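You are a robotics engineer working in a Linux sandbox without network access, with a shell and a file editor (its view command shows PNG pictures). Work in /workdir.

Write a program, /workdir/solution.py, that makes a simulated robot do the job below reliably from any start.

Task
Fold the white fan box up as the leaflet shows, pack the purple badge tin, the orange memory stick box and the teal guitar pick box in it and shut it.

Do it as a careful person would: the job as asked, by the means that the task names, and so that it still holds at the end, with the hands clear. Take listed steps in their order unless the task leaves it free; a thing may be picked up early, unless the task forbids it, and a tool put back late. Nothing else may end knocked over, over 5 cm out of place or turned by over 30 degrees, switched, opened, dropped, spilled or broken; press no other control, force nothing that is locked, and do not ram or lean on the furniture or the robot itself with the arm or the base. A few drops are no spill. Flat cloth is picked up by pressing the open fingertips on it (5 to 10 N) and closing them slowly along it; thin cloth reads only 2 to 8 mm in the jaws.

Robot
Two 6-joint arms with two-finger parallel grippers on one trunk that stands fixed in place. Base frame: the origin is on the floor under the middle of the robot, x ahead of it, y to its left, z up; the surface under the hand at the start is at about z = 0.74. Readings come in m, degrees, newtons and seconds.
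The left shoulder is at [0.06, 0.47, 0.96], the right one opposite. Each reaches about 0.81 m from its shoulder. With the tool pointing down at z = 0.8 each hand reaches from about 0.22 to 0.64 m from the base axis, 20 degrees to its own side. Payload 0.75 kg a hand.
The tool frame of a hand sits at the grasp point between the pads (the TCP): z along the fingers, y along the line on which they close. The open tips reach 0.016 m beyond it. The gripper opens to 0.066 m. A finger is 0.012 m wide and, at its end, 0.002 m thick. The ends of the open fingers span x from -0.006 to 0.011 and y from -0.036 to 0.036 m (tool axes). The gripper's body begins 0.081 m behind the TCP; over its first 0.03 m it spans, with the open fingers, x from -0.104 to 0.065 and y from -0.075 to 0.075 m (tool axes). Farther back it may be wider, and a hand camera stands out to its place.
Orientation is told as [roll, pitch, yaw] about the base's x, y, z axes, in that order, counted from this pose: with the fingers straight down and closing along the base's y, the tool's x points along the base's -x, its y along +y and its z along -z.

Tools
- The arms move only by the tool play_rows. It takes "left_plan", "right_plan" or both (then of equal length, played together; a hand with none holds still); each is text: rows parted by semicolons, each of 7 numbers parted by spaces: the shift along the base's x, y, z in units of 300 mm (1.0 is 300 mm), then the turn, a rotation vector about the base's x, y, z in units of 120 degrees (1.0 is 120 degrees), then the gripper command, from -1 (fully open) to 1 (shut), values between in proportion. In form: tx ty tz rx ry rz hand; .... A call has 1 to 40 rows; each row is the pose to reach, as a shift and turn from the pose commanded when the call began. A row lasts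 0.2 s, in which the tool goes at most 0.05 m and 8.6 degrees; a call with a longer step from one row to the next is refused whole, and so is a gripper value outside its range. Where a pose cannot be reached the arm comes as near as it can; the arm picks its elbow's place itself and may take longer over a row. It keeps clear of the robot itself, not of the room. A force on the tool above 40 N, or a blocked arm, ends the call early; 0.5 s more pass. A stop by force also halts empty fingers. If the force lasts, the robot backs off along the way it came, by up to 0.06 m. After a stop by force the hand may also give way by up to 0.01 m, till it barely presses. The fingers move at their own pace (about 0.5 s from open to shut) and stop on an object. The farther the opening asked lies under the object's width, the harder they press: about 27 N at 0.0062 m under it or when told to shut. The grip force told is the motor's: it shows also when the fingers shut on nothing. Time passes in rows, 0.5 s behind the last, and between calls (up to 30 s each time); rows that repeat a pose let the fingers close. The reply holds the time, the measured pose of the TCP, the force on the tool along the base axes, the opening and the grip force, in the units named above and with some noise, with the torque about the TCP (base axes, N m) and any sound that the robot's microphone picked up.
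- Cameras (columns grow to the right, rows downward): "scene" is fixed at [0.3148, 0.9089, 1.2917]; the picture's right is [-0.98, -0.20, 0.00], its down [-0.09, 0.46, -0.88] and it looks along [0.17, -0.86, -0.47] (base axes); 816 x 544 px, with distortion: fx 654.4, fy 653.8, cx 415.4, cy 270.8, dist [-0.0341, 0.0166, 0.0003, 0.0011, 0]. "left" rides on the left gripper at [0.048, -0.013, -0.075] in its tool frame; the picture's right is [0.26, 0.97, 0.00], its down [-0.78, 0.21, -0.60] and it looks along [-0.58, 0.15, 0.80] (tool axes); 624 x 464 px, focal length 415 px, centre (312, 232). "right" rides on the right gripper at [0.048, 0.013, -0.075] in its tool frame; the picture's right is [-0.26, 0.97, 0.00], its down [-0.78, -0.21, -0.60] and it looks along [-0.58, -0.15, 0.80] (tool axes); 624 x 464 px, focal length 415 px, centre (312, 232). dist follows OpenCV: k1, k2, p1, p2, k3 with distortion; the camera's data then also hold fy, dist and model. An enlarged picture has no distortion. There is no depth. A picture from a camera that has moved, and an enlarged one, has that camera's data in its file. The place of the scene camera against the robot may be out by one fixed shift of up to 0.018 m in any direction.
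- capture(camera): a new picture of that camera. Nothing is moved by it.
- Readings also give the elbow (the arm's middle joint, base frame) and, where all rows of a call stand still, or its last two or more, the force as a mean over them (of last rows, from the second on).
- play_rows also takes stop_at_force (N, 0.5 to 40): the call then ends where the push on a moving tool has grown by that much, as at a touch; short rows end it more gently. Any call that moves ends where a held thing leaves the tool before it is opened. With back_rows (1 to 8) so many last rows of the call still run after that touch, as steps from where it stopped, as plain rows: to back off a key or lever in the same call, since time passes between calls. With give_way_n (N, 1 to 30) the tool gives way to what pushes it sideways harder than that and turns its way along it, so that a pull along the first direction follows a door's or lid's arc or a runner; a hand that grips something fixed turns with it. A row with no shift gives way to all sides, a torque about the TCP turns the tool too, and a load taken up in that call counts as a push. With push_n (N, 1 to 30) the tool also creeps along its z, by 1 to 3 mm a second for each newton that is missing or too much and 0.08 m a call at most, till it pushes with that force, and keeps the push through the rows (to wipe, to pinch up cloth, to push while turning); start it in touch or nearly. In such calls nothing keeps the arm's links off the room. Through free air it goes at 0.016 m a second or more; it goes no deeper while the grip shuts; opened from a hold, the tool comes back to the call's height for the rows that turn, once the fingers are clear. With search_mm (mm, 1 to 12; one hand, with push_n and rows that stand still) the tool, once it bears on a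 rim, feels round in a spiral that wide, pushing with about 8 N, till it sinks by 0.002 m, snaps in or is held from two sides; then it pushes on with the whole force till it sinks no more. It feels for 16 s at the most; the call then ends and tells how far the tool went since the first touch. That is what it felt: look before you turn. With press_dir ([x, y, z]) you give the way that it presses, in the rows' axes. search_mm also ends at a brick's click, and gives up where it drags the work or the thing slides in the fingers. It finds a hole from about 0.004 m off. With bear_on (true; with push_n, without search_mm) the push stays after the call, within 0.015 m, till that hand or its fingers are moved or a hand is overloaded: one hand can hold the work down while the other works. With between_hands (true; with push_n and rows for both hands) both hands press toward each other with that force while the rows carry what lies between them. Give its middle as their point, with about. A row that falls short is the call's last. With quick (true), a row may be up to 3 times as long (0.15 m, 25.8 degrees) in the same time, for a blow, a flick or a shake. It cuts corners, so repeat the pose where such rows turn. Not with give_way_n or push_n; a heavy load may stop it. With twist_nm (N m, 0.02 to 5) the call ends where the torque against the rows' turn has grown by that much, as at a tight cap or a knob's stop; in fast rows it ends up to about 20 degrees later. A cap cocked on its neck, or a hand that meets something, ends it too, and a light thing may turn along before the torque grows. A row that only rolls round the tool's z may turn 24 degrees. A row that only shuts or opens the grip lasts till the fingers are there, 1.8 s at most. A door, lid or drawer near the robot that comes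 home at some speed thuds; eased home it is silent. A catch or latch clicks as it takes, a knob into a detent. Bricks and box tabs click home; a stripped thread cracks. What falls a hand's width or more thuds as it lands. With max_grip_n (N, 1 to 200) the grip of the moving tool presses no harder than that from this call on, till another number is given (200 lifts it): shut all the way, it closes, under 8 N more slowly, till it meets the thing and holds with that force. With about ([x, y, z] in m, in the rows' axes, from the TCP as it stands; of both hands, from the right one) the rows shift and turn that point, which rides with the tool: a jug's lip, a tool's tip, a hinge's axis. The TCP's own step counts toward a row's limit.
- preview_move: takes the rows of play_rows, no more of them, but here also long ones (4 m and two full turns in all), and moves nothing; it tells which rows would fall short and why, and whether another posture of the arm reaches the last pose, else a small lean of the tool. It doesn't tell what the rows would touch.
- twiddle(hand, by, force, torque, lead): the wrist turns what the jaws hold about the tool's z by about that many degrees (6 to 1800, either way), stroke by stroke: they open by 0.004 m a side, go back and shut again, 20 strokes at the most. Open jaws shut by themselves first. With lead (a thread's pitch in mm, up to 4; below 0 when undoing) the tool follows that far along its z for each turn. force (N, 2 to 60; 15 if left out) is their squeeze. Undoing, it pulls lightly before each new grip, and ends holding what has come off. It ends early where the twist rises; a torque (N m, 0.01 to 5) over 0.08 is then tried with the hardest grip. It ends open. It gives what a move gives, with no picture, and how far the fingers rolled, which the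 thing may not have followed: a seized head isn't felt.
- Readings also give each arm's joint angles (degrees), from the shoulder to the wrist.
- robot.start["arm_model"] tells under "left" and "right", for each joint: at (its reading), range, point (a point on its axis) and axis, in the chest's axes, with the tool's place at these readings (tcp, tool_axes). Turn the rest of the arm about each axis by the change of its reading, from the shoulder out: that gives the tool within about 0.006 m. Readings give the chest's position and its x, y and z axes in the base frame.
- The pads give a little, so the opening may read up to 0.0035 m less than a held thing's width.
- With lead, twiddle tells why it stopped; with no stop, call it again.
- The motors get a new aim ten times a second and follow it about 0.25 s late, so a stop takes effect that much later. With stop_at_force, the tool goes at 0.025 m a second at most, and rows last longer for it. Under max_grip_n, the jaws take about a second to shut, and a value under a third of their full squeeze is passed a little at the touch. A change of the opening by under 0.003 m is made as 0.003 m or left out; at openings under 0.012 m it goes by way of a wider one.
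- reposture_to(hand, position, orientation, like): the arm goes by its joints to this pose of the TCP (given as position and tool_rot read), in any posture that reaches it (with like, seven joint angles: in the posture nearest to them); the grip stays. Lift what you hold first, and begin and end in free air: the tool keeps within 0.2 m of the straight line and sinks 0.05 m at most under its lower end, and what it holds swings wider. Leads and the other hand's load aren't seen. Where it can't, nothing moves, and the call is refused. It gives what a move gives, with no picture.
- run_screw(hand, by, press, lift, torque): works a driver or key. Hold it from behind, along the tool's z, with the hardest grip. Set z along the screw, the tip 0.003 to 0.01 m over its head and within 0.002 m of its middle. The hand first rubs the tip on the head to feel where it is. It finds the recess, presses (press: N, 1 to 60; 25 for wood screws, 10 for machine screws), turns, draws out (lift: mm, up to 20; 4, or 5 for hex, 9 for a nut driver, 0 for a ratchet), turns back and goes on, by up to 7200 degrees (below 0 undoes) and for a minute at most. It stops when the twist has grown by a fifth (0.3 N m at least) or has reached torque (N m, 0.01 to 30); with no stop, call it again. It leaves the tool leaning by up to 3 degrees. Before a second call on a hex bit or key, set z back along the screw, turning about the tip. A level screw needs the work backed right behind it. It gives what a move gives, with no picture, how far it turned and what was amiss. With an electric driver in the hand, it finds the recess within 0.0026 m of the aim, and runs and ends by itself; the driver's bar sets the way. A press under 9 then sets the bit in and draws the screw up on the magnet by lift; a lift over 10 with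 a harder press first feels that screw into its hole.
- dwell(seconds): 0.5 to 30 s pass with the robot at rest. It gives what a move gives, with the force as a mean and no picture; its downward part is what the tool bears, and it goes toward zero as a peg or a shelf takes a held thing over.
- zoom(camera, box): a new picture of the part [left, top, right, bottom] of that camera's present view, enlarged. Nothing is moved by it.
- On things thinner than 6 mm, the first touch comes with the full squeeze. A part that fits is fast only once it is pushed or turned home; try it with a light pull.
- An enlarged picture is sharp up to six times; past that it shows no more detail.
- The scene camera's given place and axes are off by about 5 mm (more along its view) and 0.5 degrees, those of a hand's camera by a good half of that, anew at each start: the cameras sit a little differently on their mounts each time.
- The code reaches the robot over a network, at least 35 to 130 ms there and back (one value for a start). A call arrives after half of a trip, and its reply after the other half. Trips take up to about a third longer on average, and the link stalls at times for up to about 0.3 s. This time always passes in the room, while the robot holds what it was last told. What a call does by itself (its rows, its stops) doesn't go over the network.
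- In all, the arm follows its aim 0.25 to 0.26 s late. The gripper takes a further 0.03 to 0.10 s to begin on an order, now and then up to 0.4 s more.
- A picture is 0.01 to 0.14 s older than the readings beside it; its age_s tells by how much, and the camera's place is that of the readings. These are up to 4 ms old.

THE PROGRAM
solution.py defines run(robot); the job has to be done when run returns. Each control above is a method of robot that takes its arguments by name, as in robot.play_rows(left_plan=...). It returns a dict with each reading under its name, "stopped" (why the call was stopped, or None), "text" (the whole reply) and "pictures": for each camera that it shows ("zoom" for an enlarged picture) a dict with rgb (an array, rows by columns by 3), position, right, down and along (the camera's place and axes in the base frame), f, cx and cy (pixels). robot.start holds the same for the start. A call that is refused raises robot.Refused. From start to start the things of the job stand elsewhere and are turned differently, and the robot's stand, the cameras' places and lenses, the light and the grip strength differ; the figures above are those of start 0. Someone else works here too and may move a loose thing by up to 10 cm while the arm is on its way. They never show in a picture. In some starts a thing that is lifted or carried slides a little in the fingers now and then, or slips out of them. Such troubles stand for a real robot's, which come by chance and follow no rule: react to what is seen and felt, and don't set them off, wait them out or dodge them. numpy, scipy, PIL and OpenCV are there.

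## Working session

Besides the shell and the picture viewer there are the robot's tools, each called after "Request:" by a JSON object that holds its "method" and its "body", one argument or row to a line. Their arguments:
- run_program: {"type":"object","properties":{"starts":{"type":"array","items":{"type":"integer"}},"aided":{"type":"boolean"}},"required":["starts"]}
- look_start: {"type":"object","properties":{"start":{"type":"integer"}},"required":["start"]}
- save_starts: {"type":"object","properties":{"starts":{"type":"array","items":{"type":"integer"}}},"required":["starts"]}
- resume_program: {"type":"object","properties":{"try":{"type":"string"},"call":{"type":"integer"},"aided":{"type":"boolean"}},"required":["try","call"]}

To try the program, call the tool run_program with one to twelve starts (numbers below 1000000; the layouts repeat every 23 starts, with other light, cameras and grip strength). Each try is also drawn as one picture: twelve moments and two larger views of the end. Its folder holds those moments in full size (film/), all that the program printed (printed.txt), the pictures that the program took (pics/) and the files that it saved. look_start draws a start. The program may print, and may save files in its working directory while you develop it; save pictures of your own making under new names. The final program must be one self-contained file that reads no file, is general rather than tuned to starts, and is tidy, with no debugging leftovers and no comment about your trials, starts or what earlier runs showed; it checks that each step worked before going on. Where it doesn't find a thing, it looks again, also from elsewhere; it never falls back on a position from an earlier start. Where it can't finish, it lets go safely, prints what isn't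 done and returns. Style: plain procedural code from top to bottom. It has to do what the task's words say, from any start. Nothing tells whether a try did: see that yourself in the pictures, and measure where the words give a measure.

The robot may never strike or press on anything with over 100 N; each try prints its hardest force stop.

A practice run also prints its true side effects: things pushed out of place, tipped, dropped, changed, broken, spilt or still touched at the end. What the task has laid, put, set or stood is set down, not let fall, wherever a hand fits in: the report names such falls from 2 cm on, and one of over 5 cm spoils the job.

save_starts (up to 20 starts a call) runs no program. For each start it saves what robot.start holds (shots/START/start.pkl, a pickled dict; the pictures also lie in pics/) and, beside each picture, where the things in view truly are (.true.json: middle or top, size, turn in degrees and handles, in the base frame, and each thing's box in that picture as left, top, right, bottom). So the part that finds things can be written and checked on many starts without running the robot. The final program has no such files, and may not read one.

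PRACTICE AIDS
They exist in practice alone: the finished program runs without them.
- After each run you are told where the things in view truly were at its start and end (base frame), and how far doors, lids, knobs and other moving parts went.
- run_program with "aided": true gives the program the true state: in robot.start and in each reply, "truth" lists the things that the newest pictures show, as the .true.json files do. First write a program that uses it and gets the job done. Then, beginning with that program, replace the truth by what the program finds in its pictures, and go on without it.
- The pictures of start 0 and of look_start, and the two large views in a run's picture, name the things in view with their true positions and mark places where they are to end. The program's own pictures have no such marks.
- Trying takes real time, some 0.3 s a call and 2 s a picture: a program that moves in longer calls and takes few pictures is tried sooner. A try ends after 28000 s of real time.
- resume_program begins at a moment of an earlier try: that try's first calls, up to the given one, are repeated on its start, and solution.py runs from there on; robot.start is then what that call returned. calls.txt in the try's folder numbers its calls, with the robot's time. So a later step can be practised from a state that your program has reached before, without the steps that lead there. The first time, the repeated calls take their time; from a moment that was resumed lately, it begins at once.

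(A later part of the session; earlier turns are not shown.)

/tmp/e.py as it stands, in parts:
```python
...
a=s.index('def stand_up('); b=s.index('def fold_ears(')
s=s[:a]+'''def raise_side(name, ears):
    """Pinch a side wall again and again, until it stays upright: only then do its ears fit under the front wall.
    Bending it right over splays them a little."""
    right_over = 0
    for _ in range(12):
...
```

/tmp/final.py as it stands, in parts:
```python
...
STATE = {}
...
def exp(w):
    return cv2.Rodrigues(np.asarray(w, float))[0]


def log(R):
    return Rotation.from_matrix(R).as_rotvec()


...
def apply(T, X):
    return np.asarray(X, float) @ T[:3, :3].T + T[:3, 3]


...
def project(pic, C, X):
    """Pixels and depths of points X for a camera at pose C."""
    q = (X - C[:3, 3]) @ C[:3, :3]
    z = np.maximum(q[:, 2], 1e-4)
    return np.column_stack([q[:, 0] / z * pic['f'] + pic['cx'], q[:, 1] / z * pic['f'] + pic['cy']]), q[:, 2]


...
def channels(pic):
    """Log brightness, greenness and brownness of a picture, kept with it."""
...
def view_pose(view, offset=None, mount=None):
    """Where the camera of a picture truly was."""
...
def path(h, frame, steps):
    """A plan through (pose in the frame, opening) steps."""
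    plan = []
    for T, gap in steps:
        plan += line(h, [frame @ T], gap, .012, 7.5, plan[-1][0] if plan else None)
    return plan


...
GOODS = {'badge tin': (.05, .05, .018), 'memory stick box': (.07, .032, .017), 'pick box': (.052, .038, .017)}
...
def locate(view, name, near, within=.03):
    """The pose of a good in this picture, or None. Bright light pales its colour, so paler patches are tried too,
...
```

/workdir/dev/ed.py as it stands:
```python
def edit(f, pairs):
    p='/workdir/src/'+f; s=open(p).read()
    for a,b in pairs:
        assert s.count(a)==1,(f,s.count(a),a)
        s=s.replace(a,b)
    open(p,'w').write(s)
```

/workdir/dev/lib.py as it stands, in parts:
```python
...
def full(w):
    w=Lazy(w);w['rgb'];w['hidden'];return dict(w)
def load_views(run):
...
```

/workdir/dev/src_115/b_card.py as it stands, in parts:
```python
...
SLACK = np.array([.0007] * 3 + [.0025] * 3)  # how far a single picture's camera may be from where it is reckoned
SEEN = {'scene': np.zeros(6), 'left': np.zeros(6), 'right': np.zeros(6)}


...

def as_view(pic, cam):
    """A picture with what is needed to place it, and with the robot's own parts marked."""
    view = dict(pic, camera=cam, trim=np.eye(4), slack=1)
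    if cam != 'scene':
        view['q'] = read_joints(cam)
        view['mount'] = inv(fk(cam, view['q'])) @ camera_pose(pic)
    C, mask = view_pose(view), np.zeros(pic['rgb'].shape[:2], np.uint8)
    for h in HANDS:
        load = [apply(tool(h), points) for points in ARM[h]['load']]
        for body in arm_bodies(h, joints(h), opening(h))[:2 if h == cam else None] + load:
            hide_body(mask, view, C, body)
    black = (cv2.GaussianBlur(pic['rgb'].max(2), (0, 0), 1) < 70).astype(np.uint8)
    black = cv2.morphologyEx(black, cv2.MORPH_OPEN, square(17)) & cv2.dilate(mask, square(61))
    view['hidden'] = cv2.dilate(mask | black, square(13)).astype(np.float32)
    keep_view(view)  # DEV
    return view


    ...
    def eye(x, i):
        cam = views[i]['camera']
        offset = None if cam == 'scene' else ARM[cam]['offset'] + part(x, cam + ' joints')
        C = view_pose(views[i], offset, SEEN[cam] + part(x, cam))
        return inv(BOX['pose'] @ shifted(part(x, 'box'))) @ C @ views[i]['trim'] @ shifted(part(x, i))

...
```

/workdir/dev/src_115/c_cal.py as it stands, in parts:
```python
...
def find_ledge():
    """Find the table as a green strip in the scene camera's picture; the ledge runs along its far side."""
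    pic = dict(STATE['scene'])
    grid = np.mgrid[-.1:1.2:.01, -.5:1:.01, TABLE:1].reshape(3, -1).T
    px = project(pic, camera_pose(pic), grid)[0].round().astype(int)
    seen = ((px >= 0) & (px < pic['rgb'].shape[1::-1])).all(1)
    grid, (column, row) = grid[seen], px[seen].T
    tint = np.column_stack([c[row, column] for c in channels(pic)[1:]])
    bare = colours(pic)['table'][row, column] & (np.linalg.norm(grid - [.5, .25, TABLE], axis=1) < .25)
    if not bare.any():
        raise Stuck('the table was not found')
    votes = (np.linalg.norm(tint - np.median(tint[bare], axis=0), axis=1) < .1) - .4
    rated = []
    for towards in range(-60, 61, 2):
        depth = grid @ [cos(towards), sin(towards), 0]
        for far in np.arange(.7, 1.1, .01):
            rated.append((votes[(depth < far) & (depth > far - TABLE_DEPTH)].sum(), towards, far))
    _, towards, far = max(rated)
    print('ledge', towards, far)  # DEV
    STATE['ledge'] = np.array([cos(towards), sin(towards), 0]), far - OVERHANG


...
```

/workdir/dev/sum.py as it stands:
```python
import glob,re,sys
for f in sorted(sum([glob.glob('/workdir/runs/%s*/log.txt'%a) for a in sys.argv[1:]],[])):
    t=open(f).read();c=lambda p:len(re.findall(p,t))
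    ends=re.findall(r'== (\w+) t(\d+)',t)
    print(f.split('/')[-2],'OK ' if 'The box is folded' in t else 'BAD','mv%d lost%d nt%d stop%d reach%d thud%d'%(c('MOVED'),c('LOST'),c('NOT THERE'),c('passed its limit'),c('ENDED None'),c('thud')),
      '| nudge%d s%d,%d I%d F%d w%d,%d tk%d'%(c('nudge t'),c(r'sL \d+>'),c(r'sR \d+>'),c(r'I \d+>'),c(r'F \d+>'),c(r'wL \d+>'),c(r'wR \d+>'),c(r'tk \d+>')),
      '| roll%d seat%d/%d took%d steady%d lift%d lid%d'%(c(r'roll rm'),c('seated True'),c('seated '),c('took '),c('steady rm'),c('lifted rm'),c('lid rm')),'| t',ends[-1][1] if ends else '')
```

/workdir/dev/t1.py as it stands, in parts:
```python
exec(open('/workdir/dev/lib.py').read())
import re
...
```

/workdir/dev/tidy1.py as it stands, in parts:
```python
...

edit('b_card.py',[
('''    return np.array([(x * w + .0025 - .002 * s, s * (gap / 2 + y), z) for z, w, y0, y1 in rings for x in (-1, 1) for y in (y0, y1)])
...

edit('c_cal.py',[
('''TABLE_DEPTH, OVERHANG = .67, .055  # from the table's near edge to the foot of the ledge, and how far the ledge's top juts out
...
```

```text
truly, at the end (base frame, m): white fan box middle [0.381, 0.181, 0.741], turned -17.0 degrees; white fan box left back ear middle [0.342, 0.262, 0.764], turned to 89.3 degrees (shut 90.0, open 0.0); white fan box left lid wing middle [0.305, 0.208, 0.772], turned to 92.5 degrees (shut 90.0, open 0.0); white fan box lid middle [0.383, 0.188, 0.789], turned to 90.6 degrees (shut 90.0, open 0.0); white fan box left side middle [0.298, 0.206, 0.764], turned to 89.0 degrees (shut 90.0, open 0.0); white fan box back wall middle [0.402, 0.248, 0.764], turned to 87.0 degrees (shut 90.0, open 0.0); white fan box wall top middle [0.362, 0.118, 0.787], turned to 83.3 degrees (shut 90.0, open 0.0); white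 fan box lid flap middle [0.364, 0.126, 0.774], turned to 88.5 degrees (shut 90.0, open 0.0); white fan box inner wall middle [0.363, 0.121, 0.765], turned to 95.8 degrees (shut 90.0, open 0.0); white fan box right lid wing middle [0.459, 0.161, 0.773], turned to 94.8 degrees (shut 90.0, open 0.0); white fan box front wall middle [0.361, 0.114, 0.764], turned to 89.4 degrees (shut 90.0, open 0.0); white fan box right side middle [0.464, 0.155, 0.764], turned to 89.0 degrees (shut 90.0, open 0.0)
truly, parts that move: white fan box back wall turns from 90 (shut) to 0 (open) degrees: -0 at the start, -1 to 90.6 on the way, 87 at the end; white fan box left side turns from 90 (shut) to 0 (open) degrees: 0 at the start, 0 to 149.3 on the way, 89 at the end; white fan box front wall turns from 90 (shut) to 0 (open) degrees: -0 at the start, -0.1 to 91.1 on the way, 89.4 at the end; white fan box right side turns from 90 (shut) to 0 (open) degrees: 0 at the start, 0 to 150.2 on the way, 89 at the end; white fan box left back ear turns from 90 (shut) to 0 (open) degrees: 0 at the start, -28.2 to 155.3 on the way, 89.3 at the end; white fan box wall top turns from 90 (shut) to 0 (open) degrees: -0 at the start, -0 to 85.5 on the way, 83.3 at the end; white fan box right front ear turns from 90 (shut) to 0 (open) degrees: -0 at the start, -31.2 to 156.2 on the way, 89.6 at the end; white fan box right back ear turns from 90 (shut) to 0 (open) degrees: 0 at the start, -31.5 to 154.9 on the way, 89.3 at the end
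The box is folded, packed and shut.

start 63: the program ran to its end; ended at 1284 s after 728 calls; force stops 1, the hardest at 40 N; side effects: none; picture: runs/116_start63/film.png
truly, at the start (base frame, m): white fan box middle [0.48, 0.102, 0.741], turned -12.0 degrees; purple badge tin middle [0.484, -0.277, 0.758], turned 77.0 degrees; white fan box inside top [0.48, 0.103, 0.743], turned -12.0 degrees; orange memory stick box middle [0.421, -0.226, 0.757], turned 58.0 degrees; teal guitar pick box middle [0.344, -0.206, 0.757], turned 74.0 degrees; white fan box left side middle [0.373, 0.125, 0.741], turned to 0.0 degrees (shut 90.0, open 0.0); white fan box left front ear middle [0.353, 0.033, 0.741], turned to -0.0 degrees (shut 90.0, open 0.0); brown goods board middle [0.417, -0.235, 0.744], turned 65.0 degrees; white fan box left back ear middle [0.393, 0.214, 0.741], turned to 0.0 degrees (shut 90.0, open 0.0); white fan box front wall middle [0.46, 0.012, 0.741], turned to -0.0 degrees (shut 90.0, open 0.0); white fan box wall top middle [0.455, -0.013, 0.741], turned to -0.0 degrees (shut 90.0, open 0.0); white fan box inner wall middle [0.449, -0.038, 0.741], turned to 0.0 degrees (shut 90.0, open 0.0); white fan box back wall middle [0.5, 0.191, 0.741], turned to -0.0 degrees (shut 90.0, open 0.0); white fan box left lid wing middle [0.423, 0.3, 0.741], turned to 0.0 degrees (shut 90.0, open 0.0); white fan box right side middle [0.587, 0.078, 0.741], turned to 0.0 degrees (shut 90.0, open 0.0); white fan box right front ear middle [0.566, -0.014, 0.741], turned to -0.0 degrees (shut 90.0, open 0.0)
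truly, at the end (base frame, m): white fan box middle [0.376, 0.18, 0.741], turned -19.0 degrees; white fan box left back ear middle [0.34, 0.262, 0.764], turned to 89.3 degrees (shut 90.0, open 0.0); white fan box left lid wing middle [0.301, 0.211, 0.77], turned to 92.9 degrees (shut 90.0, open 0.0); white fan box left side middle [0.294, 0.209, 0.764], turned to 89.1 degrees (shut 90.0, open 0.0); white fan box lid middle [0.379, 0.187, 0.787], turned to 92.4 degrees (shut 90.0, open 0.0); white fan box back wall middle [0.399, 0.246, 0.764], turned to 87.2 degrees (shut 90.0, open 0.0); white fan box wall top middle [0.354, 0.117, 0.787], turned to 81.8 degrees (shut 90.0, open 0.0); white fan box left front ear middle [0.299, 0.137, 0.764], turned to 89.6 degrees (shut 90.0, open 0.0); white fan box lid flap middle [0.357, 0.125, 0.769], turned to 87.1 degrees (shut 90.0, open 0.0); white fan box inner wall middle [0.356, 0.121, 0.765], turned to 97.2 degrees (shut 90.0, open 0.0); white fan box front wall middle [0.353, 0.114, 0.764], turned to 89.4 degrees (shut 90.0, open 0.0); white fan box right lid wing middle [0.454, 0.157, 0.77], turned to 93.8 degrees (shut 90.0, open 0.0); white fan box right side middle [0.458, 0.151, 0.764], turned to 89.1 degrees (shut 90.0, open 0.0); brown goods board middle [0.417, -0.235, 0.744], turned 65.0 degrees
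truly, parts that move: white fan box left side turns from 90 (shut) to 0 (open) degrees: 0 at the start, 0 to 150.2 on the way, 89.1 at the end; white fan box left front ear turns from 90 (shut) to 0 (open) degrees: -0 at the start, -30.8 to 153.6 on the way, 89.6 at the end; white fan box left back ear turns from 90 (shut) to 0 (open) degrees: 0 at the start, -31 to 154.7 on the way, 89.3 at the end; white fan box front wall turns from 90 (shut) to 0 (open) degrees: -0 at the start, -0.1 to 91.1 on the way, 89.4 at the end; white fan box wall top turns from 90 (shut) to 0 (open) degrees: -0 at the start, -0 to 84.8 on the way, 81.8 at the end; white fan box inner wall turns from 90 (shut) to 0 (open) degrees: 0 at the start, 0 to 121.9 on the way, 97.2 at the end; white fan box back wall turns from 90 (shut) to 0 (open) degrees: -0 at the start, -0.9 to 90.6 on the way, 87.2 at the end; white fan box left lid wing turns from 90 (shut) to 0 (open) degrees: 0 at the start, 0 to 166.7 on the way, 92.9 at the end
The box is folded, packed and shut.

start 64: the program ran to its end; ended at 1244 s after 739 calls; force stops 2, the hardest at 44 N; side effects: none; picture: runs/116_start64/film.png
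truly, at the start (base frame, m): white fan box middle [0.434, 0.281, 0.741], turned -68.0 degrees; purple badge tin middle [0.449, -0.175, 0.758], turned 38.0 degrees; white fan box inside top [0.435, 0.282, 0.743], turned -68.0 degrees; orange memory stick box middle [0.433, -0.096, 0.757], turned 19.0 degrees; teal guitar pick box middle [0.385, -0.032, 0.757], turned 35.0 degrees; brown goods board middle [0.424, -0.1, 0.744], turned 26.0 degrees; white fan box front wall middle [0.348, 0.247, 0.741], turned to -0.0 degrees (shut 90.0, open 0.0); white fan box wall top middle [0.324, 0.238, 0.741], turned to -0.0 degrees (shut 90.0, open 0.0); white fan box left side middle [0.394, 0.383, 0.741], turned to 0.0 degrees (shut 90.0, open 0.0); white fan box back wall middle [0.519, 0.315, 0.741], turned to -0.0 degrees (shut 90.0, open 0.0); white fan box right side middle [0.474, 0.18, 0.741], turned to 0.0 degrees (shut 90.0, open 0.0); white fan box right front ear middle [0.386, 0.145, 0.741], turned to -0.0 degrees (shut 90.0, open 0.0); white fan box inner wall middle [0.301, 0.228, 0.741], turned to 0.0 degrees (shut 90.0, open 0.0); white fan box left front ear middle [0.306, 0.348, 0.741], turned to -0.0 degrees (shut 90.0, open 0.0); white fan box left back ear middle [0.478, 0.416, 0.741], turned to 0.0 degrees (shut 90.0, open 0.0); white fan box right back ear middle [0.559, 0.213, 0.741], turned to 0.0 degrees (shut 90.0, open 0.0)
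truly, at the end (base frame, m): white fan box middle [0.384, 0.185, 0.741], turned -19.0 degrees; white fan box left back ear middle [0.348, 0.268, 0.764], turned to 89.4 degrees (shut 90.0, open 0.0); white fan box left lid wing middle [0.308, 0.216, 0.77], turned to 90.3 degrees (shut 90.0, open 0.0); white fan box left side middle [0.302, 0.214, 0.764], turned to 89.0 degrees (shut 90.0, open 0.0); white fan box lid middle [0.387, 0.192, 0.787], turned to 92.2 degrees (shut 90.0, open 0.0); white fan box back wall middle [0.407, 0.252, 0.764], turned to 87.1 degrees (shut 90.0, open 0.0); white fan box wall top middle [0.363, 0.123, 0.787], turned to 81.4 degrees (shut 90.0, open 0.0); white fan box lid flap middle [0.366, 0.131, 0.77], turned to 87.3 degrees (shut 90.0, open 0.0); white fan box inner wall middle [0.364, 0.126, 0.765], turned to 97.6 degrees (shut 90.0, open 0.0); white fan box front wall middle [0.362, 0.12, 0.764], turned to 89.4 degrees (shut 90.0, open 0.0); white fan box right lid wing middle [0.462, 0.163, 0.77], turned to 94.6 degrees (shut 90.0, open 0.0); white fan box right side middle [0.467, 0.157, 0.764], turned to 89.0 degrees (shut 90.0, open 0.0)
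truly, parts that move: white fan box front wall turns from 90 (shut) to 0 (open) degrees: -0 at the start, -0.1 to 90.8 on the way, 89.4 at the end; white fan box wall top turns from 90 (shut) to 0 (open) degrees: -0 at the start, -0 to 84.3 on the way, 81.4 at the end; white fan box left side turns from 90 (shut) to 0 (open) degrees: 0 at the start, 0 to 150.6 on the way, 89 at the end; white fan box back wall turns from 90 (shut) to 0 (open) degrees: -0 at the start, -0.9 to 90.6 on the way, 87.1 at the end; white fan box right side turns from 90 (shut) to 0 (open) degrees: 0 at the start, 0 to 149.7 on the way, 89 at the end; white fan box right front ear turns from 90 (shut) to 0 (open) degrees: -0 at the start, -29.2 to 158 on the way, 89.6 at the end; white fan box inner wall turns from 90 (shut) to 0 (open) degrees: 0 at the start, 0 to 121.3 on the way, 97.6 at the end; white fan box left front ear turns from 90 (shut) to 0 (open) degrees: -0 at the start, -33 to 153.9 on the way, 89.6 at the end
The box is folded, packed and shut.

start 67: the program ran to its end; ended at 1290 s after 713 calls; force stops 3, the hardest at 45 N; side effects: none; picture: runs/116_start67/film.png
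truly, at the start (base frame, m): white fan box middle [0.343, 0.154, 0.741], turned -34.0 degrees; purple badge tin middle [0.622, -0.128, 0.758], turned 74.0 degrees; white fan box inside top [0.344, 0.155, 0.743], turned -34.0 degrees; orange memory stick box middle [0.562, -0.074, 0.757], turned 55.0 degrees; teal guitar pick box middle [0.486, -0.051, 0.757], turned 71.0 degrees; white fan box right front ear middle [0.382, 0.015, 0.741], turned to -0.0 degrees (shut 90.0, open 0.0); white fan box inner wall middle [0.264, 0.035, 0.741], turned to -0.0 degrees (shut 90.0, open 0.0); white fan box back wall middle [0.394, 0.23, 0.741], turned to -0.0 degrees (shut 90.0, open 0.0); white fan box wall top middle [0.278, 0.056, 0.741], turned to -0.0 degrees (shut 90.0, open 0.0); white fan box left back ear middle [0.303, 0.29, 0.741], turned to 0.0 degrees (shut 90.0, open 0.0); white fan box left side middle [0.252, 0.214, 0.741], turned to 0.0 degrees (shut 90.0, open 0.0); white fan box front wall middle [0.292, 0.078, 0.741], turned to -0.0 degrees (shut 90.0, open 0.0); white fan box lid middle [0.442, 0.303, 0.741], turned to -0.0 degrees (shut 90.0, open 0.0); white fan box right back ear middle [0.484, 0.17, 0.741], turned to 0.0 degrees (shut 90.0, open 0.0); white fan box right side middle [0.434, 0.094, 0.741], turned to 0.0 degrees (shut 90.0, open 0.0); white fan box left lid wing middle [0.361, 0.36, 0.741], turned to 0.0 degrees (shut 90.0, open 0.0)
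truly, at the end (base frame, m): white fan box middle [0.381, 0.177, 0.741], turned -18.0 degrees; teal guitar pick box middle [0.407, 0.156, 0.751], turned 72.0 degrees; white fan box left back ear middle [0.343, 0.259, 0.764], turned to 89.3 degrees (shut 90.0, open 0.0); white fan box left lid wing middle [0.305, 0.207, 0.77], turned to 93.5 degrees (shut 90.0, open 0.0); white fan box left side middle [0.298, 0.205, 0.764], turned to 89.1 degrees (shut 90.0, open 0.0); white fan box lid middle [0.383, 0.184, 0.787], turned to 92.4 degrees (shut 90.0, open 0.0); white fan box back wall middle [0.403, 0.244, 0.764], turned to 87.2 degrees (shut 90.0, open 0.0); white fan box wall top middle [0.36, 0.115, 0.787], turned to 82.8 degrees (shut 90.0, open 0.0); white fan box left front ear middle [0.305, 0.133, 0.764], turned to 89.6 degrees (shut 90.0, open 0.0); white fan box lid flap middle [0.362, 0.122, 0.769], turned to 87.0 degrees (shut 90.0, open 0.0); white fan box inner wall middle [0.361, 0.118, 0.765], turned to 96.2 degrees (shut 90.0, open 0.0); white fan box right lid wing middle [0.459, 0.156, 0.77], turned to 93.4 degrees (shut 90.0, open 0.0); white fan box front wall middle [0.359, 0.111, 0.764], turned to 89.4 degrees (shut 90.0, open 0.0); white fan box right side middle [0.463, 0.15, 0.764], turned to 89.1 degrees (shut 90.0, open 0.0); white fan box right front ear middle [0.415, 0.096, 0.764], turned to 89.6 degrees (shut 90.0, open 0.0)
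truly, parts that move: white fan box right front ear turns from 90 (shut) to 0 (open) degrees: -0 at the start, -31.2 to 157.7 on the way, 89.6 at the end; white fan box inner wall turns from 90 (shut) to 0 (open) degrees: -0 at the start, -0.1 to 120.9 on the way, 96.2 at the end; white fan box back wall turns from 90 (shut) to 0 (open) degrees: -0 at the start, -1 to 90.6 on the way, 87.2 at the end; white fan box wall top turns from 90 (shut) to 0 (open) degrees: -0 at the start, -0 to 85.4 on the way, 82.8 at the end; white fan box left back ear turns from 90 (shut) to 0 (open) degrees: 0 at the start, -32.7 to 154.2 on the way, 89.3 at the end; white fan box left side turns from 90 (shut) to 0 (open) degrees: 0 at the start, 0 to 150.5 on the way, 89.1 at the end; white fan box front wall turns from 90 (shut) to 0 (open) degrees: -0 at the start, -0.1 to 91.2 on the way, 89.4 at the end; white fan box lid turns from 90 (shut) to 0 (open) degrees: -0 at the start, -0.1 to 92.5 on the way, 92.4 at the end
The box is folded, packed and shut.
```

```bash
cd /workdir; python3 dev/sum.py 116; tail -22 runs/116_start61/log.txt | cut -c1-260; ls runs/116_start61/pics | tail -32
```

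```text
116_start54 OK  mv0 lost0 nt0 stop1 reach0 thud0 | nudge3 s6,7 I3 F3 w3,2 tk3 | roll3 seat1/1 took6 steady1 lift1 lid1 | t 1240
116_start55 OK  mv1 lost0 nt0 stop4 reach0 thud0 | nudge4 s6,5 I3 F3 w2,3 tk2 | roll3 seat1/1 took6 steady1 lift1 lid1 | t 1322
116_start56 OK  mv0 lost0 nt0 stop1 reach0 thud0 | nudge2 s6,5 I4 F4 w2,3 tk4 | roll3 seat1/1 took5 steady1 lift1 lid1 | t 1213
116_start57 OK  mv0 lost0 nt0 stop2 reach0 thud0 | nudge0 s5,6 I3 F3 w2,2 tk3 | roll3 seat1/1 took6 steady1 lift1 lid1 | t 1185
116_start58 OK  mv0 lost0 nt0 stop4 reach0 thud0 | nudge5 s6,7 I3 F3 w3,3 tk2 | roll3 seat1/1 took5 steady1 lift1 lid1 | t 1400
116_start59 OK  mv0 lost0 nt0 stop4 reach0 thud0 | nudge1 s5,6 I3 F3 w3,3 tk3 | roll3 seat1/1 took5 steady1 lift1 lid1 | t 1165
116_start60 OK  mv0 lost0 nt0 stop3 reach0 thud0 | nudge1 s6,6 I3 F3 w3,3 tk2 | roll6 seat1/1 took6 steady1 lift1 lid1 | t 1288
116_start61 BAD mv0 lost0 nt0 stop0 reach0 thud0 | nudge4 s6,5 I4 F3 w0,0 tk0 | roll3 seat1/1 took0 steady0 lift0 lid0 | t 781
116_start62 OK  mv0 lost0 nt0 stop3 reach0 thud0 | nudge1 s5,4 I3 F3 w2,3 tk2 | roll3 seat1/1 took5 steady1 lift1 lid1 | t 1114
116_start63 OK  mv0 lost0 nt0 stop1 reach0 thud0 | nudge4 s6,5 I3 F3 w3,3 tk3 | roll3 seat1/1 took6 steady1 lift1 lid1 | t 1263
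116_start64 OK  mv0 lost0 nt0 stop2 reach0 thud0 | nudge1 s7,6 I3 F3 w3,3 tk3 | roll3 seat1/1 took6 steady1 lift1 lid1 | t 1226
116_start67 OK  mv0 lost0 nt0 stop3 reach0 thud0 | nudge3 s4,6 I3 F2 w2,3 tk3 | roll6 seat1/1 took6 steady1 lift1 lid1 | t 1266
r0.78/4 top rm8 gap 21 t763 | tip [61 -62 49] err [0 -1 1] F [7 -3 25] gap 0/25N
TEXT heard: click, click
1.1 1.2 1.2 1.4 seated True t767 | tip [62 -62 48] err [1 -1 -1] F [5 -2 25] gap 0/25N
hauled t777 | tip [-35 -66 19] err [-0 1 -1] F [-0 5 -3] gap 8/34N
  mt 0.68/2 0.68/2 0.68/2 sv 0.67 [] 
== fold_front t781
SAVED t5 call 443
minf m0.8 minf Stopped: the badge tin was not found. Not done: pack goods, fold wings, fold tuck, shut.
Traceback (most recent call last):
  File "solution.py", line 2130, in job
    step()
    ~~~~^^
  File "solution.py", line 2105, in pack_goods
    pack(name)
    ~~~~^^^^^^
  File "solution.py", line 2008, in pack
    T = find_good(name, T)
  File "solution.py", line 1717, in find_good
    raise Stuck('the %s was not found' % name)
<run_path>.Stuck: the badge tin was not found
SAVED tX call 484
SAVED state call 490
488_left.json
488_left.png
489_zoom.json
489_zoom.png
492_right.json
492_right.png
495_left.json
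495_left.png
499_right.json
499_right.png
502_left.json
502_left.png
505_right.json
505_right.png
508_left.json
508_left.png
511_right.json
511_right.png
513_right.json
513_right.png
516_left.json
516_left.png
519_right.json
519_right.png
522_left.json
522_left.png
526_right.json
526_right.png
529_left.json
529_left.png
532_right.json
532_right.png
```

```bash
cd /workdir/runs/116_start61/pics; python3 -c "
import cv2,numpy as np
n=['492_right','495_left','499_right','511_right','513_right','526_right']
im=[cv2.imread(x+'.png') for x in n]
cv2.imwrite('/tmp/m.png',np.vstack([np.hstack(im[:3]),np.hstack(im[3:])]))"; grep -n 'set \|took\|badge\|memor\|pick ' ../../116_start67/log.txt | cut -c1-160
```

```text
99:m1.2 badge [ 621. -127.  749.]
100:m0.6 badge [ 623. -129.  749.]
101:took badge tin t773 | tip [369 429 15] err [-0 1 -1] F [3 -3 3] gap 49/8N
102:set t783 | tip [319 110 5] err [-1 1 -2] F [3 -1 6] gap 49/9N
103:m0.3 badge [340.  32. 740.]
104:m0.6 badge [341.  32. 740.]
105:took badge tin t803 | tip [313 111 5] err [-0 0 -1] F [3 5 -2] gap 49/8N
106:r0.95/1 set t813 | tip [-27 -9 8] err [0 0 -1] F [-0 2 9] gap 49/8N
107:m1.2 badge [348. 394. 743.]
108:m0.5 memor [562. -74. 749.]
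109:m0.8 memor [566. -74. 749.]
110:took memory stick box t841 | tip [339 354 12] err [2 -1 -4] F [-8 5 -3] gap 31/8N
111:set t849 | tip [321 109 3] err [2 0 -4] F [-0 0 6] gap 31/8N
112:m1.6 m0.8 memor [339.  30. 740.]
113:m1.2 memor [339.  29. 740.]
114:took memory stick box t869 | tip [319 107 4] err [-2 -2 -2] F [4 5 -3] gap 31/8N
115:r0.94/1 set t881 | tip [-3 38 7] err [-0 -1 -1] F [-2 1 10] gap 31/8N
116:m1.0 memor [386. 354. 743.]
117:m1.4 pick  [485. -51. 749.]
118:m2.8 m2.6 m0.9 pick  [489. -51. 749.]
119:took pick box t910 | tip [347 275 12] err [3 -1 -3] F [-7 4 -3] gap 37/8N
120:set t926 | tip [322 107 3] err [2 -0 -3] F [-2 1 8] gap 37/8N
121:m0.6 pick  [341.  29. 740.]
122:m1.0 pick  [342.  30. 740.]
123:took pick box t946 | tip [314 111 4] err [-0 -0 -2] F [5 7 -3] gap 37/8N
124:r0.90/2 set t955 | tip [31 -10 7] err [-1 -1 -1] F [-1 1 9] gap 37/8N
125:m1.6 m9.0 m1.2 m11.0 m1.0 m5.2 pick  [327. 340. 743.]
```

View /tmp/m.png

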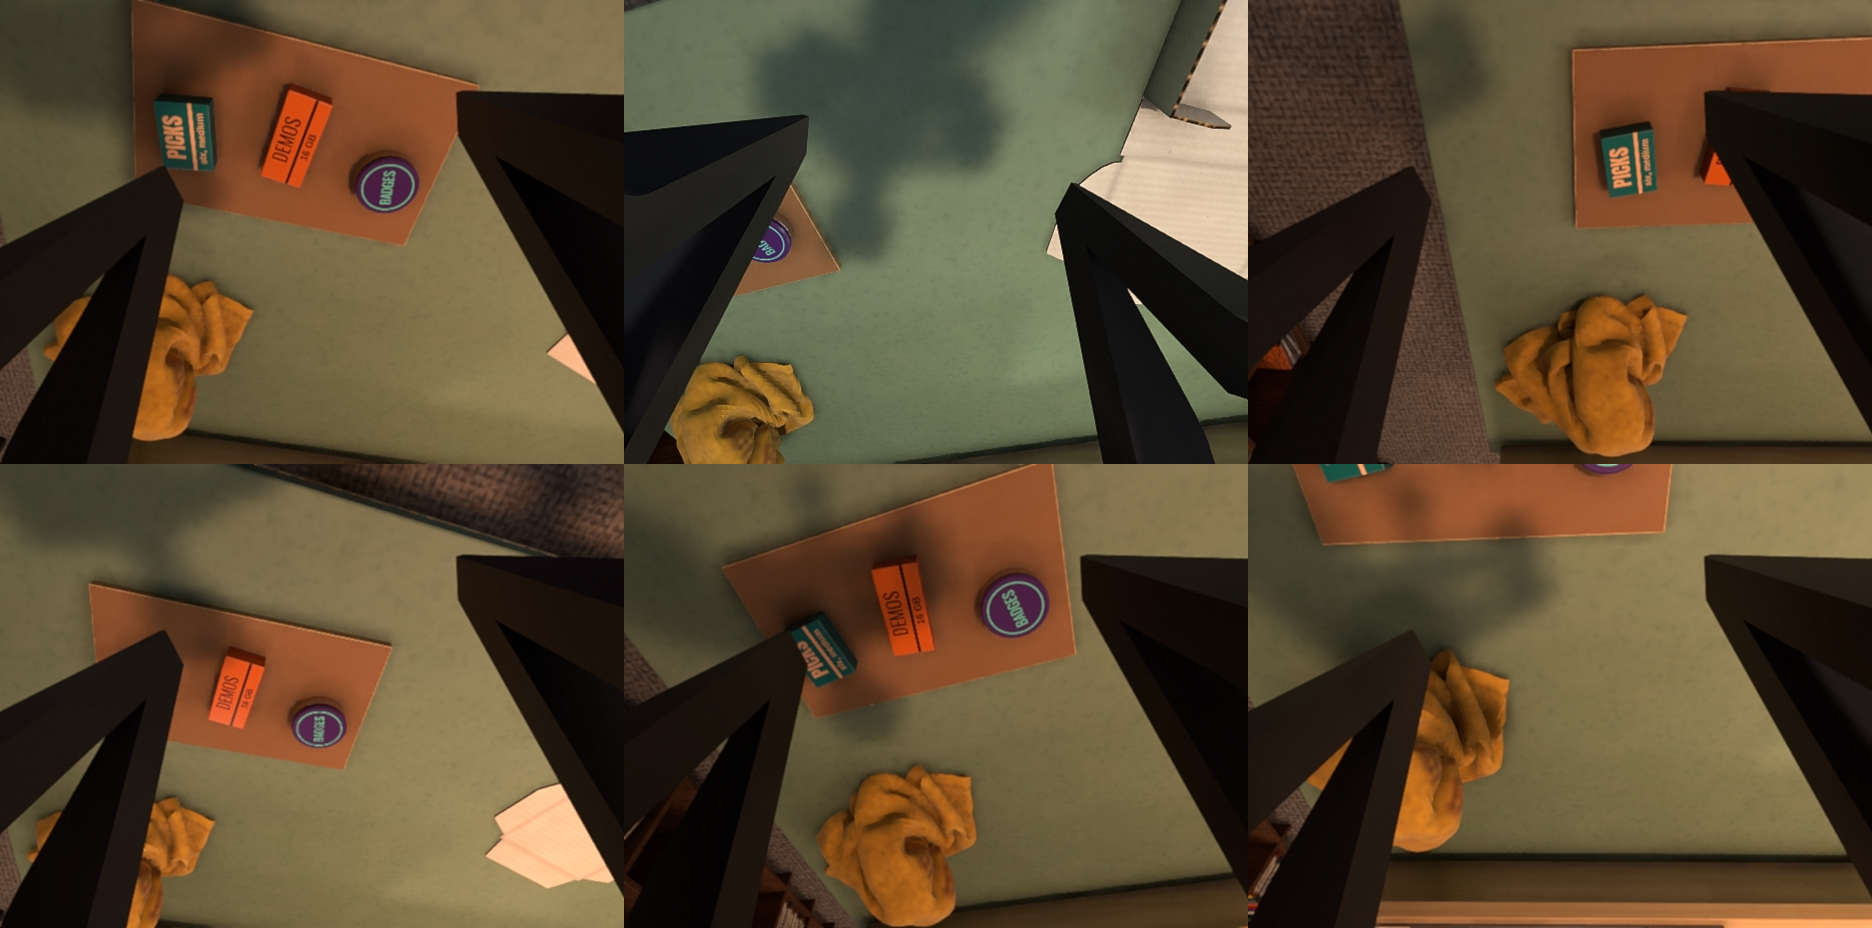

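```bash
cd /workdir; cat dev/lib.py | head -40; ls runs | while read r; do n=$(ls runs/$r/pics 2>/dev/null | wc -l); [ $n -gt 0 ] && echo -n "$r:$n "; done; echo; ls shots | wc -l; ls shots/$(ls shots | head -1) shots/$(ls shots | head -1)/*/ 2>/dev/null; cat runs/116_start61/pics/492_right.json
```

```text
import glob,sys,json,os
exec(''.join(open(f).read() for f in sorted(glob.glob('/workdir/src/*.py'))))
class Lazy(dict):
    def __missing__(s,k):
        if k=='rgb':s[k]=cv2.imread(s['file'])[...,::-1].copy()
        elif k=='hidden':s[k]=cv2.imdecode(s['hid'],0).astype('f4')
        else:raise KeyError(k)
        return s[k]
def full(w):
    w=Lazy(w);w['rgb'];w['hidden'];return dict(w)
def load_views(run):
    p=glob.glob('/workdir/runs/%s_*/views.pkl'%run)[0] if '/' not in run else run
    v,a,s,b=pickle.load(open(p,'rb'))
    for h in HANDS:ARM[h].update(a[h])
    SEEN.update(s);BOX.update(b);out=[]
    files=sorted((f for f in glob.glob(os.path.dirname(p)+'/pics/*.png') if not os.path.basename(f).startswith('000_')),key=lambda f:int(os.path.basename(f).split('_')[0]))
    files=files[len(files)-len(v):]
    for k,(w,*rest) in enumerate(v):
        w=Lazy(w)
        if 'call' in w:
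            w['hid']=w.pop('hidden')
            w['file']=files[k]
        else:w['hidden']=w['hidden'].astype('f4')
        out.append((w,*rest))
    return out
002_start0:2 003_start2:1 004_start0:2 077_start0:1 112_start51:4 113_start53:182 114_start42:18 115_start45:18 116_start54:416 116_start55:426 116_start56:418 116_start57:394 116_start58:424 116_start59:392 116_start60:406 116_start61:318 116_start62:370 116_start63:410 116_start64:414 116_start67:402 
20
shots/0:
pics
start.pkl

shots/0/pics/:
000_left.json
000_left.png
000_left.true.json
000_right.json
000_right.png
000_right.true.json
000_scene.json
000_scene.png
000_scene.true.json
{"position": [0.2688, -0.1618, 1.0501], "right": [-0.2967, 0.9537, 0.0486], "down": [0.7572, 0.2039, 0.6204], "along": [0.5818, 0.2208, -0.7828], "f": 414.9, "cx": 312.0, "cy": 232.0, "age_s": 0.095}
```

```bash
cd /workdir; cat > dev/wb.py <<'E'
exec(open('/workdir/dev/lib.py').read())
def patch(w,B,pts):
    px,z=project(w,view_pose(w),apply(B,pts));H,W=w['rgb'].shape[:2]
    ok=(px[:,0]>0)&(px[:,0]<W-1)&(px[:,1]>0)&(px[:,1]<H-1)&(z>.02);px=px[ok].astype(int)
    px=px[w['hidden'][px[:,1],px[:,0]]==0]
    return w['rgb'][px[:,1],px[:,0]].astype(float)
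card=np.mgrid[-.07:.07:.007,.08:.23:.007,.003:1].reshape(3,-1).T
tab=np.vstack([np.mgrid[-.2:-.14:.007,.08:.23:.007,0:1].reshape(3,-1).T,np.mgrid[.14:.2:.007,.08:.23:.007,0:1].reshape(3,-1).T])
def tint(c):
    l=np.log(c+12);return np.median(l[:,0]-l[:,1]),np.median(l[:,2]-l[:,1]),np.median(c[:,1])
for d in sorted(glob.glob('/workdir/runs/116_*')):
    V=load_views(d+'/views.pkl');s=d[-2:]
    for cam in('scene','left','right'):
        vs=[(w,B) for w,a,B,_ in V if w['camera']==cam and a['back']==0 and a['wingL']==0 and a['sideL']>0]
        vs=vs[:7] if cam=='right' else vs[::4]
        c=np.vstack([patch(w,B,card) for w,B in vs]);t=np.vstack([patch(w,B,tab) for w,B in vs])
        s+=' | %s card %.2f %.2f %3d tab %.2f %.2f %3d'%(cam[0],*tint(c),*tint(t))
    print(s)
E
python3 dev/wb.py
```

```text
54 | s card 0.08 -0.10 183 tab -0.12 -0.20 121 | l card 0.09 -0.11 188 tab -0.11 -0.21 127 | r card 0.15 -0.15 167 tab -0.04 -0.24 117
55 | s card 0.08 -0.07 192 tab -0.09 -0.15 135 | l card 0.12 -0.09 184 tab -0.08 -0.19 122 | r card 0.09 -0.05 194 tab -0.08 -0.14 131
56 | s card 0.12 -0.14 173 tab -0.07 -0.25 110 | l card 0.12 -0.11 180 tab -0.07 -0.21 119 | r card 0.12 -0.12 204 tab -0.06 -0.22 140
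57 | s card 0.08 -0.06 189 tab -0.09 -0.13 130 | l card 0.08 -0.06 202 tab -0.12 -0.16 137 | r card 0.10 -0.07 199 tab -0.09 -0.17 143
58 | s card 0.05 -0.11 201 tab -0.10 -0.17 149 | l card 0.05 -0.10 211 tab -0.14 -0.19 148 | r card 0.03 -0.04 192 tab -0.12 -0.13 130
59 | s card 0.09 -0.08 180 tab -0.08 -0.15 121 | l card 0.10 -0.09 190 tab -0.09 -0.19 125 | r card 0.06 -0.08 239 tab -0.06 -0.18 170
60 | s card 0.04 -0.07 216 tab -0.08 -0.15 161 | l card 0.10 -0.12 213 tab -0.10 -0.23 137 | r card 0.07 -0.10 234 tab -0.06 -0.20 118
61 | s card 0.13 -0.19 192 tab -0.05 -0.28 133 | l card 0.11 -0.15 203 tab -0.09 -0.26 137 | r card 0.25 -0.25 195 tab 0.12 -0.36 131
62 | s card 0.07 -0.09 159 tab -0.13 -0.20 101 | l card 0.05 -0.09 189 tab -0.14 -0.20 125 | r card 0.12 -0.11 198 tab -0.07 -0.20 132
63 | s card 0.02 -0.08 221 tab -0.16 -0.18 150 | l card 0.09 -0.12 227 tab -0.06 -0.22 157 | r card 0.08 -0.08 229 tab -0.06 -0.16 156
64 | s card 0.09 -0.09 209 tab -0.10 -0.19 142 | l card 0.07 -0.08 217 tab -0.10 -0.17 156 | r card 0.07 -0.06 236 tab -0.07 -0.15 163
67 | s card 0.11 -0.14 210 tab -0.06 -0.24 140 | l card 0.00 -0.09 254 tab -0.12 -0.23 170 | r card 0.00 -0.03 254 tab -0.09 -0.18 169
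```

```bash
cd /workdir; cat > dev/wb2.py <<'E'
exec(open('/workdir/dev/lib.py').read())
def warmth(rgb):
    light,green,brown=channels({'rgb':rgb})
    table=(green>.08)&(green<.2)&(light>4.5)
    if table.mean()<.01:return np.nan,table.mean()
    return np.median(brown[table&(light>=np.median(light[table]))]),table.mean()
rd=lambda f:cv2.imread(f)[...,::-1]
for d in sorted(glob.glob('/workdir/runs/116_*')):
    s=d[-2:]
    for cam,n in(('scene','zoom'),('left','left'),('right','right')):
        fs=sorted(glob.glob(d+'/pics/*_%s.png'%n));w=np.array([warmth(rd(f))[0] for f in fs[::3]])
        f0=glob.glob(d+'/pics/000_%s.png'%cam)
        s+=' | %s %s pics %s'%(cam[0],'%.2f(%.2f)'%warmth(rd(f0[0])) if f0 else '-',np.nanpercentile(w,[5,50,95]))
    print(s)
for d in sorted(glob.glob('/workdir/shots/*')):
    print(d[-2:],*['%.2f(%.2f)'%warmth(rd(d+'/pics/000_%s.png'%c)) for c in('scene','left','right')],end=' ; ')
E
python3 dev/wb2.py
```

```text
54 | s 0.08(0.26) pics [0.08 0.08 0.09] | l 0.08(0.31) pics [0.07 0.1  0.1 ] | r 0.22(0.27) pics [0.21 0.21 0.22]
55 | s 0.03(0.18) pics [0.03 0.03 0.04] | l 0.10(0.29) pics [0.09 0.1  0.11] | r 0.06(0.31) pics [0.05 0.06 0.06]
56 | s 0.14(0.17) pics [0.16 0.17 0.17] | l 0.13(0.30) pics [0.12 0.14 0.14] | r 0.15(0.40) pics [0.13 0.15 0.16]
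57 | s 0.03(0.18) pics [0.02 0.03 0.03] | l 0.04(0.40) pics [0.02 0.04 0.05] | r 0.08(0.34) pics [0.05 0.08 0.08]
58 | s 0.05(0.19) pics [0.05 0.05 0.06] | l 0.05(0.38) pics [0.04 0.05 0.06] | r 0.01(0.43) pics [0.01 0.02 0.02]
59 | s 0.05(0.21) pics [0.05 0.06 0.07] | l 0.09(0.30) pics [0.07 0.09 0.09] | r 0.13(0.35) pics [0.12 0.12 0.13]
60 | s 0.07(0.07) pics [0.06 0.07 0.07] | l 0.11(0.38) pics [0.11 0.13 0.14] | r nan(0.00) pics [0.12 0.13 0.13]
61 | s 0.22(0.22) pics [0.21 0.22 0.23] | l 0.14(0.41) pics [0.17 0.17 0.18] | r 0.47(0.38) pics [0.47 0.47 0.48]
62 | s 0.07(0.23) pics [0.05 0.07 0.07] | l 0.05(0.35) pics [0.03 0.05 0.06] | r 0.14(0.35) pics [0.11 0.14 0.14]
63 | s 0.01(0.31) pics [0.02 0.02 0.03] | l 0.14(0.42) pics [0.12 0.15 0.16] | r 0.12(0.43) pics [0.1  0.11 0.12]
64 | s 0.08(0.25) pics [0.08 0.09 0.09] | l 0.06(0.42) pics [0.04 0.06 0.07] | r 0.09(0.41) pics [0.07 0.09 0.09]
67 | s 0.16(0.23) pics [0.16 0.17 0.18] | l 0.10(0.40) pics [0.09 0.11 0.12] | r 0.06(0.22) pics [0.06 0.07 0.1 ]
/0 0.02(0.22) 0.08(0.30) 0.03(0.37) ; /1 0.07(0.24) 0.05(0.35) 0.05(0.47) ; 10 0.16(0.21) 0.19(0.33) 0.18(0.43) ; 11 0.08(0.24) 0.05(0.34) 0.11(0.28) ; 12 0.06(0.30) 0.06(0.38) 0.11(0.40) ; 13 -0.00(0.27) 0.05(0.31) 0.02(0.37) ; 14 0.03(0.08) 0.07(0.37) 0.06(0.18) ; 15 0.25(0.25) 0.04(0.40) 0.07(0.38) ; 16 -0.02(0.25) 0.00(0.36) -0.03(0.38) ; 17 -0.02(0.28) 0.02(0.39) 0.05(0.40) ; 18 0.05(0.23) 0.09(0.36) -0.04(0.46) ; 19 -0.16(0.23) 0.07(0.37) 0.06(0.33) ; /2 0.03(0.19) 0.06(0.35) 0.04(0.36) ; /3 0.08(0.24) 0.05(0.36) 0.11(0.39) ; /4 0.03(0.20) 0.03(0.43) -0.02(0.37) ; /5 0.17(0.24) 0.11(0.40) 0.11(0.33) ; /6 0.04(0.24) 0.04(0.44) 0.01(0.44) ; /7 0.15(0.19) 0.06(0.31) 0.03(0.43) ; /8 0.06(0.28) 0.11(0.29) 0.06(0.28) ; /9 0.06(0.20) 0.04(0.26) 0.11(0.26) ; 
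```

```bash
cd /workdir; cat > /tmp/e.py <<'E'
import sys; sys.path.insert(0,'/workdir/dev')
from ed import edit
edit('b_card.py',[('''def as_view(pic, cam):
    """A picture with what is needed to place it, and with the robot's own parts marked."""
    view = dict(pic, camera=cam, trim=np.eye(4), slack=1)
''','''def balanced(pic, cam):
    """A picture without its camera's warm or cold cast, which is read off the green table."""
    light, green, brown = channels(dict(pic))
    table = (green > .08) & (green < .2) & (light > 4.5)
    if table.mean() > .04:
        CASTS[cam].append(np.median(brown[table & (light >= np.median(light[table]))]) - TABLE_BROWNNESS)
    return dict(pic, rgb=pic['rgb'] * np.exp(np.median(CASTS[cam] or 0) * np.array([-.55, 0, .55])).astype(np.float32))


def as_view(pic, cam):
    """A picture with what is needed to place it, and with the robot's own parts marked."""
    view = dict(balanced(pic, cam), camera=cam, trim=np.eye(4), slack=1)
'''),('''SEEN = {'scene': np.zeros(6), 'left': np.zeros(6), 'right': np.zeros(6)}
''','''SEEN = {cam: np.zeros(6) for cam in ('scene', 'left', 'right')}  # how each camera sits on its mount
CASTS = {cam: [] for cam in SEEN}  # how much too warm its pictures have been
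TABLE_BROWNNESS = .08
''')])
edit('c_cal.py',[("pic = dict(STATE['scene'])","pic = balanced(STATE['scene'], 'scene')")])
E
python3 /tmp/e.py; cat > dev/t.py <<'E'
exec(open('/workdir/dev/lib.py').read())
V=load_views('/workdir/runs/116_start61/views.pkl')
for w,a,B,_ in V[-14:]:
    w=full(w);w=balanced(w,w['camera']);print(w['camera'],w['rgb'].dtype,end=' ')
    for n in GOODS:
        T=locate(w,n,[.42,-.13],0);print(None if T is None else (T[:3,3]*1000).round(),end=' | ')
    print()
E
python3 dev/t.py
```

```text
right float32 m1.8 m1.4 m1.0 [413. -66. 749.] | m0.4 [ 396. -143.  749.] | m1.2 [ 416. -221.  749.] | 
left float32 m1.1 [412. -65. 749.] | None | None | 
right float32 None | None | m1.6 m1.4 m1.1 [ 414. -222.  749.] | 
left float32 None | None | m10.1 None | 
right float32 m0.4 [413. -66. 749.] | m25.2 None | None | 
left float32 None | None | None | 
right float32 m1.8 m1.4 m1.1 [411. -64. 749.] | m0.8 [ 393. -142.  749.] | m14.0 None | 
right float32 m1.1 [413. -65. 749.] | m0.4 [ 397. -143.  749.] | m3.9 m22.6 m4.6 m19.6 m9.0 m0.5 [ 410. -215.  749.] | 
left float32 None | None | None | 
right float32 None | minf m7.9 minf m7.5 minf m7.0 None | m1.4 [ 415. -221.  749.] | 
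left float32 None | None | None | 
right float32 minf minf minf None | m5.5 None | minf minf minf None | 
left float32 None | None | None | 
right float32 m1.9 m1.6 m1.1 [412. -63. 749.] | m0.6 [ 397. -142.  749.] | m1.4 [ 413. -217.  749.] | 
```

Request:
{"method": "save_starts", "body": {
  "starts": [500,501,502,503,504,505,506,507,508,509,510,511,512,513,514,515,516,517,518,519]
}}

```text
shots/500: start.pkl, pics/000_scene.true.json, pics/000_right.true.json, pics/000_left.true.json
shots/501: start.pkl, pics/000_scene.true.json, pics/000_right.true.json, pics/000_left.true.json
shots/502: start.pkl, pics/000_scene.true.json, pics/000_right.true.json, pics/000_left.true.json
shots/503: start.pkl, pics/000_scene.true.json, pics/000_right.true.json, pics/000_left.true.json
shots/504: start.pkl, pics/000_scene.true.json, pics/000_right.true.json, pics/000_left.true.json
shots/505: start.pkl, pics/000_scene.true.json, pics/000_right.true.json, pics/000_left.true.json
shots/506: start.pkl, pics/000_scene.true.json, pics/000_right.true.json, pics/000_left.true.json
shots/507: start.pkl, pics/000_scene.true.json, pics/000_right.true.json, pics/000_left.true.json
shots/508: start.pkl, pics/000_scene.true.json, pics/000_right.true.json, pics/000_left.true.json
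shots/509: start.pkl, pics/000_scene.true.json, pics/000_right.true.json, pics/000_left.true.json
shots/510: start.pkl, pics/000_scene.true.json, pics/000_right.true.json, pics/000_left.true.json
shots/511: start.pkl, pics/000_scene.true.json, pics/000_right.true.json, pics/000_left.true.json
shots/512: start.pkl, pics/000_scene.true.json, pics/000_right.true.json, pics/000_left.true.json
shots/513: start.pkl, pics/000_scene.true.json, pics/000_right.true.json, pics/000_left.true.json
shots/514: start.pkl, pics/000_scene.true.json, pics/000_right.true.json, pics/000_left.true.json
shots/515: start.pkl, pics/000_scene.true.json, pics/000_right.true.json, pics/000_left.true.json
shots/516: start.pkl, pics/000_scene.true.json, pics/000_right.true.json, pics/000_left.true.json
shots/517: start.pkl, pics/000_scene.true.json, pics/000_right.true.json, pics/000_left.true.json
shots/518: start.pkl, pics/000_scene.true.json, pics/000_right.true.json, pics/000_left.true.json
shots/519: start.pkl, pics/000_scene.true.json, pics/000_right.true.json, pics/000_left.true.json
```

Request:
{"method": "save_starts", "body": {
  "starts": [520,521,522,523,524,525,526,527,528,529,530,531,532,533,534,535,536,537,538,539]
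}}

```text
shots/520: start.pkl, pics/000_scene.true.json, pics/000_right.true.json, pics/000_left.true.json
shots/521: start.pkl, pics/000_scene.true.json, pics/000_right.true.json, pics/000_left.true.json
shots/522: start.pkl, pics/000_scene.true.json, pics/000_right.true.json, pics/000_left.true.json
shots/523: start.pkl, pics/000_scene.true.json, pics/000_right.true.json, pics/000_left.true.json
shots/524: start.pkl, pics/000_scene.true.json, pics/000_right.true.json, pics/000_left.true.json
shots/525: start.pkl, pics/000_scene.true.json, pics/000_right.true.json, pics/000_left.true.json
shots/526: start.pkl, pics/000_scene.true.json, pics/000_right.true.json, pics/000_left.true.json
shots/527: start.pkl, pics/000_scene.true.json, pics/000_right.true.json, pics/000_left.true.json
shots/528: start.pkl, pics/000_scene.true.json, pics/000_right.true.json, pics/000_left.true.json
shots/529: start.pkl, pics/000_scene.true.json, pics/000_right.true.json, pics/000_left.true.json
shots/530: start.pkl, pics/000_scene.true.json, pics/000_right.true.json, pics/000_left.true.json
shots/531: start.pkl, pics/000_scene.true.json, pics/000_right.true.json, pics/000_left.true.json
shots/532: start.pkl, pics/000_scene.true.json, pics/000_right.true.json, pics/000_left.true.json
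shots/533: start.pkl, pics/000_scene.true.json, pics/000_right.true.json, pics/000_left.true.json
shots/534: start.pkl, pics/000_scene.true.json, pics/000_right.true.json, pics/000_left.true.json
shots/535: start.pkl, pics/000_scene.true.json, pics/000_right.true.json, pics/000_left.true.json
shots/536: start.pkl, pics/000_scene.true.json, pics/000_right.true.json, pics/000_left.true.json
shots/537: start.pkl, pics/000_scene.true.json, pics/000_right.true.json, pics/000_left.true.json
shots/538: start.pkl, pics/000_scene.true.json, pics/000_right.true.json, pics/000_left.true.json
shots/539: start.pkl, pics/000_scene.true.json, pics/000_right.true.json, pics/000_left.true.json
```

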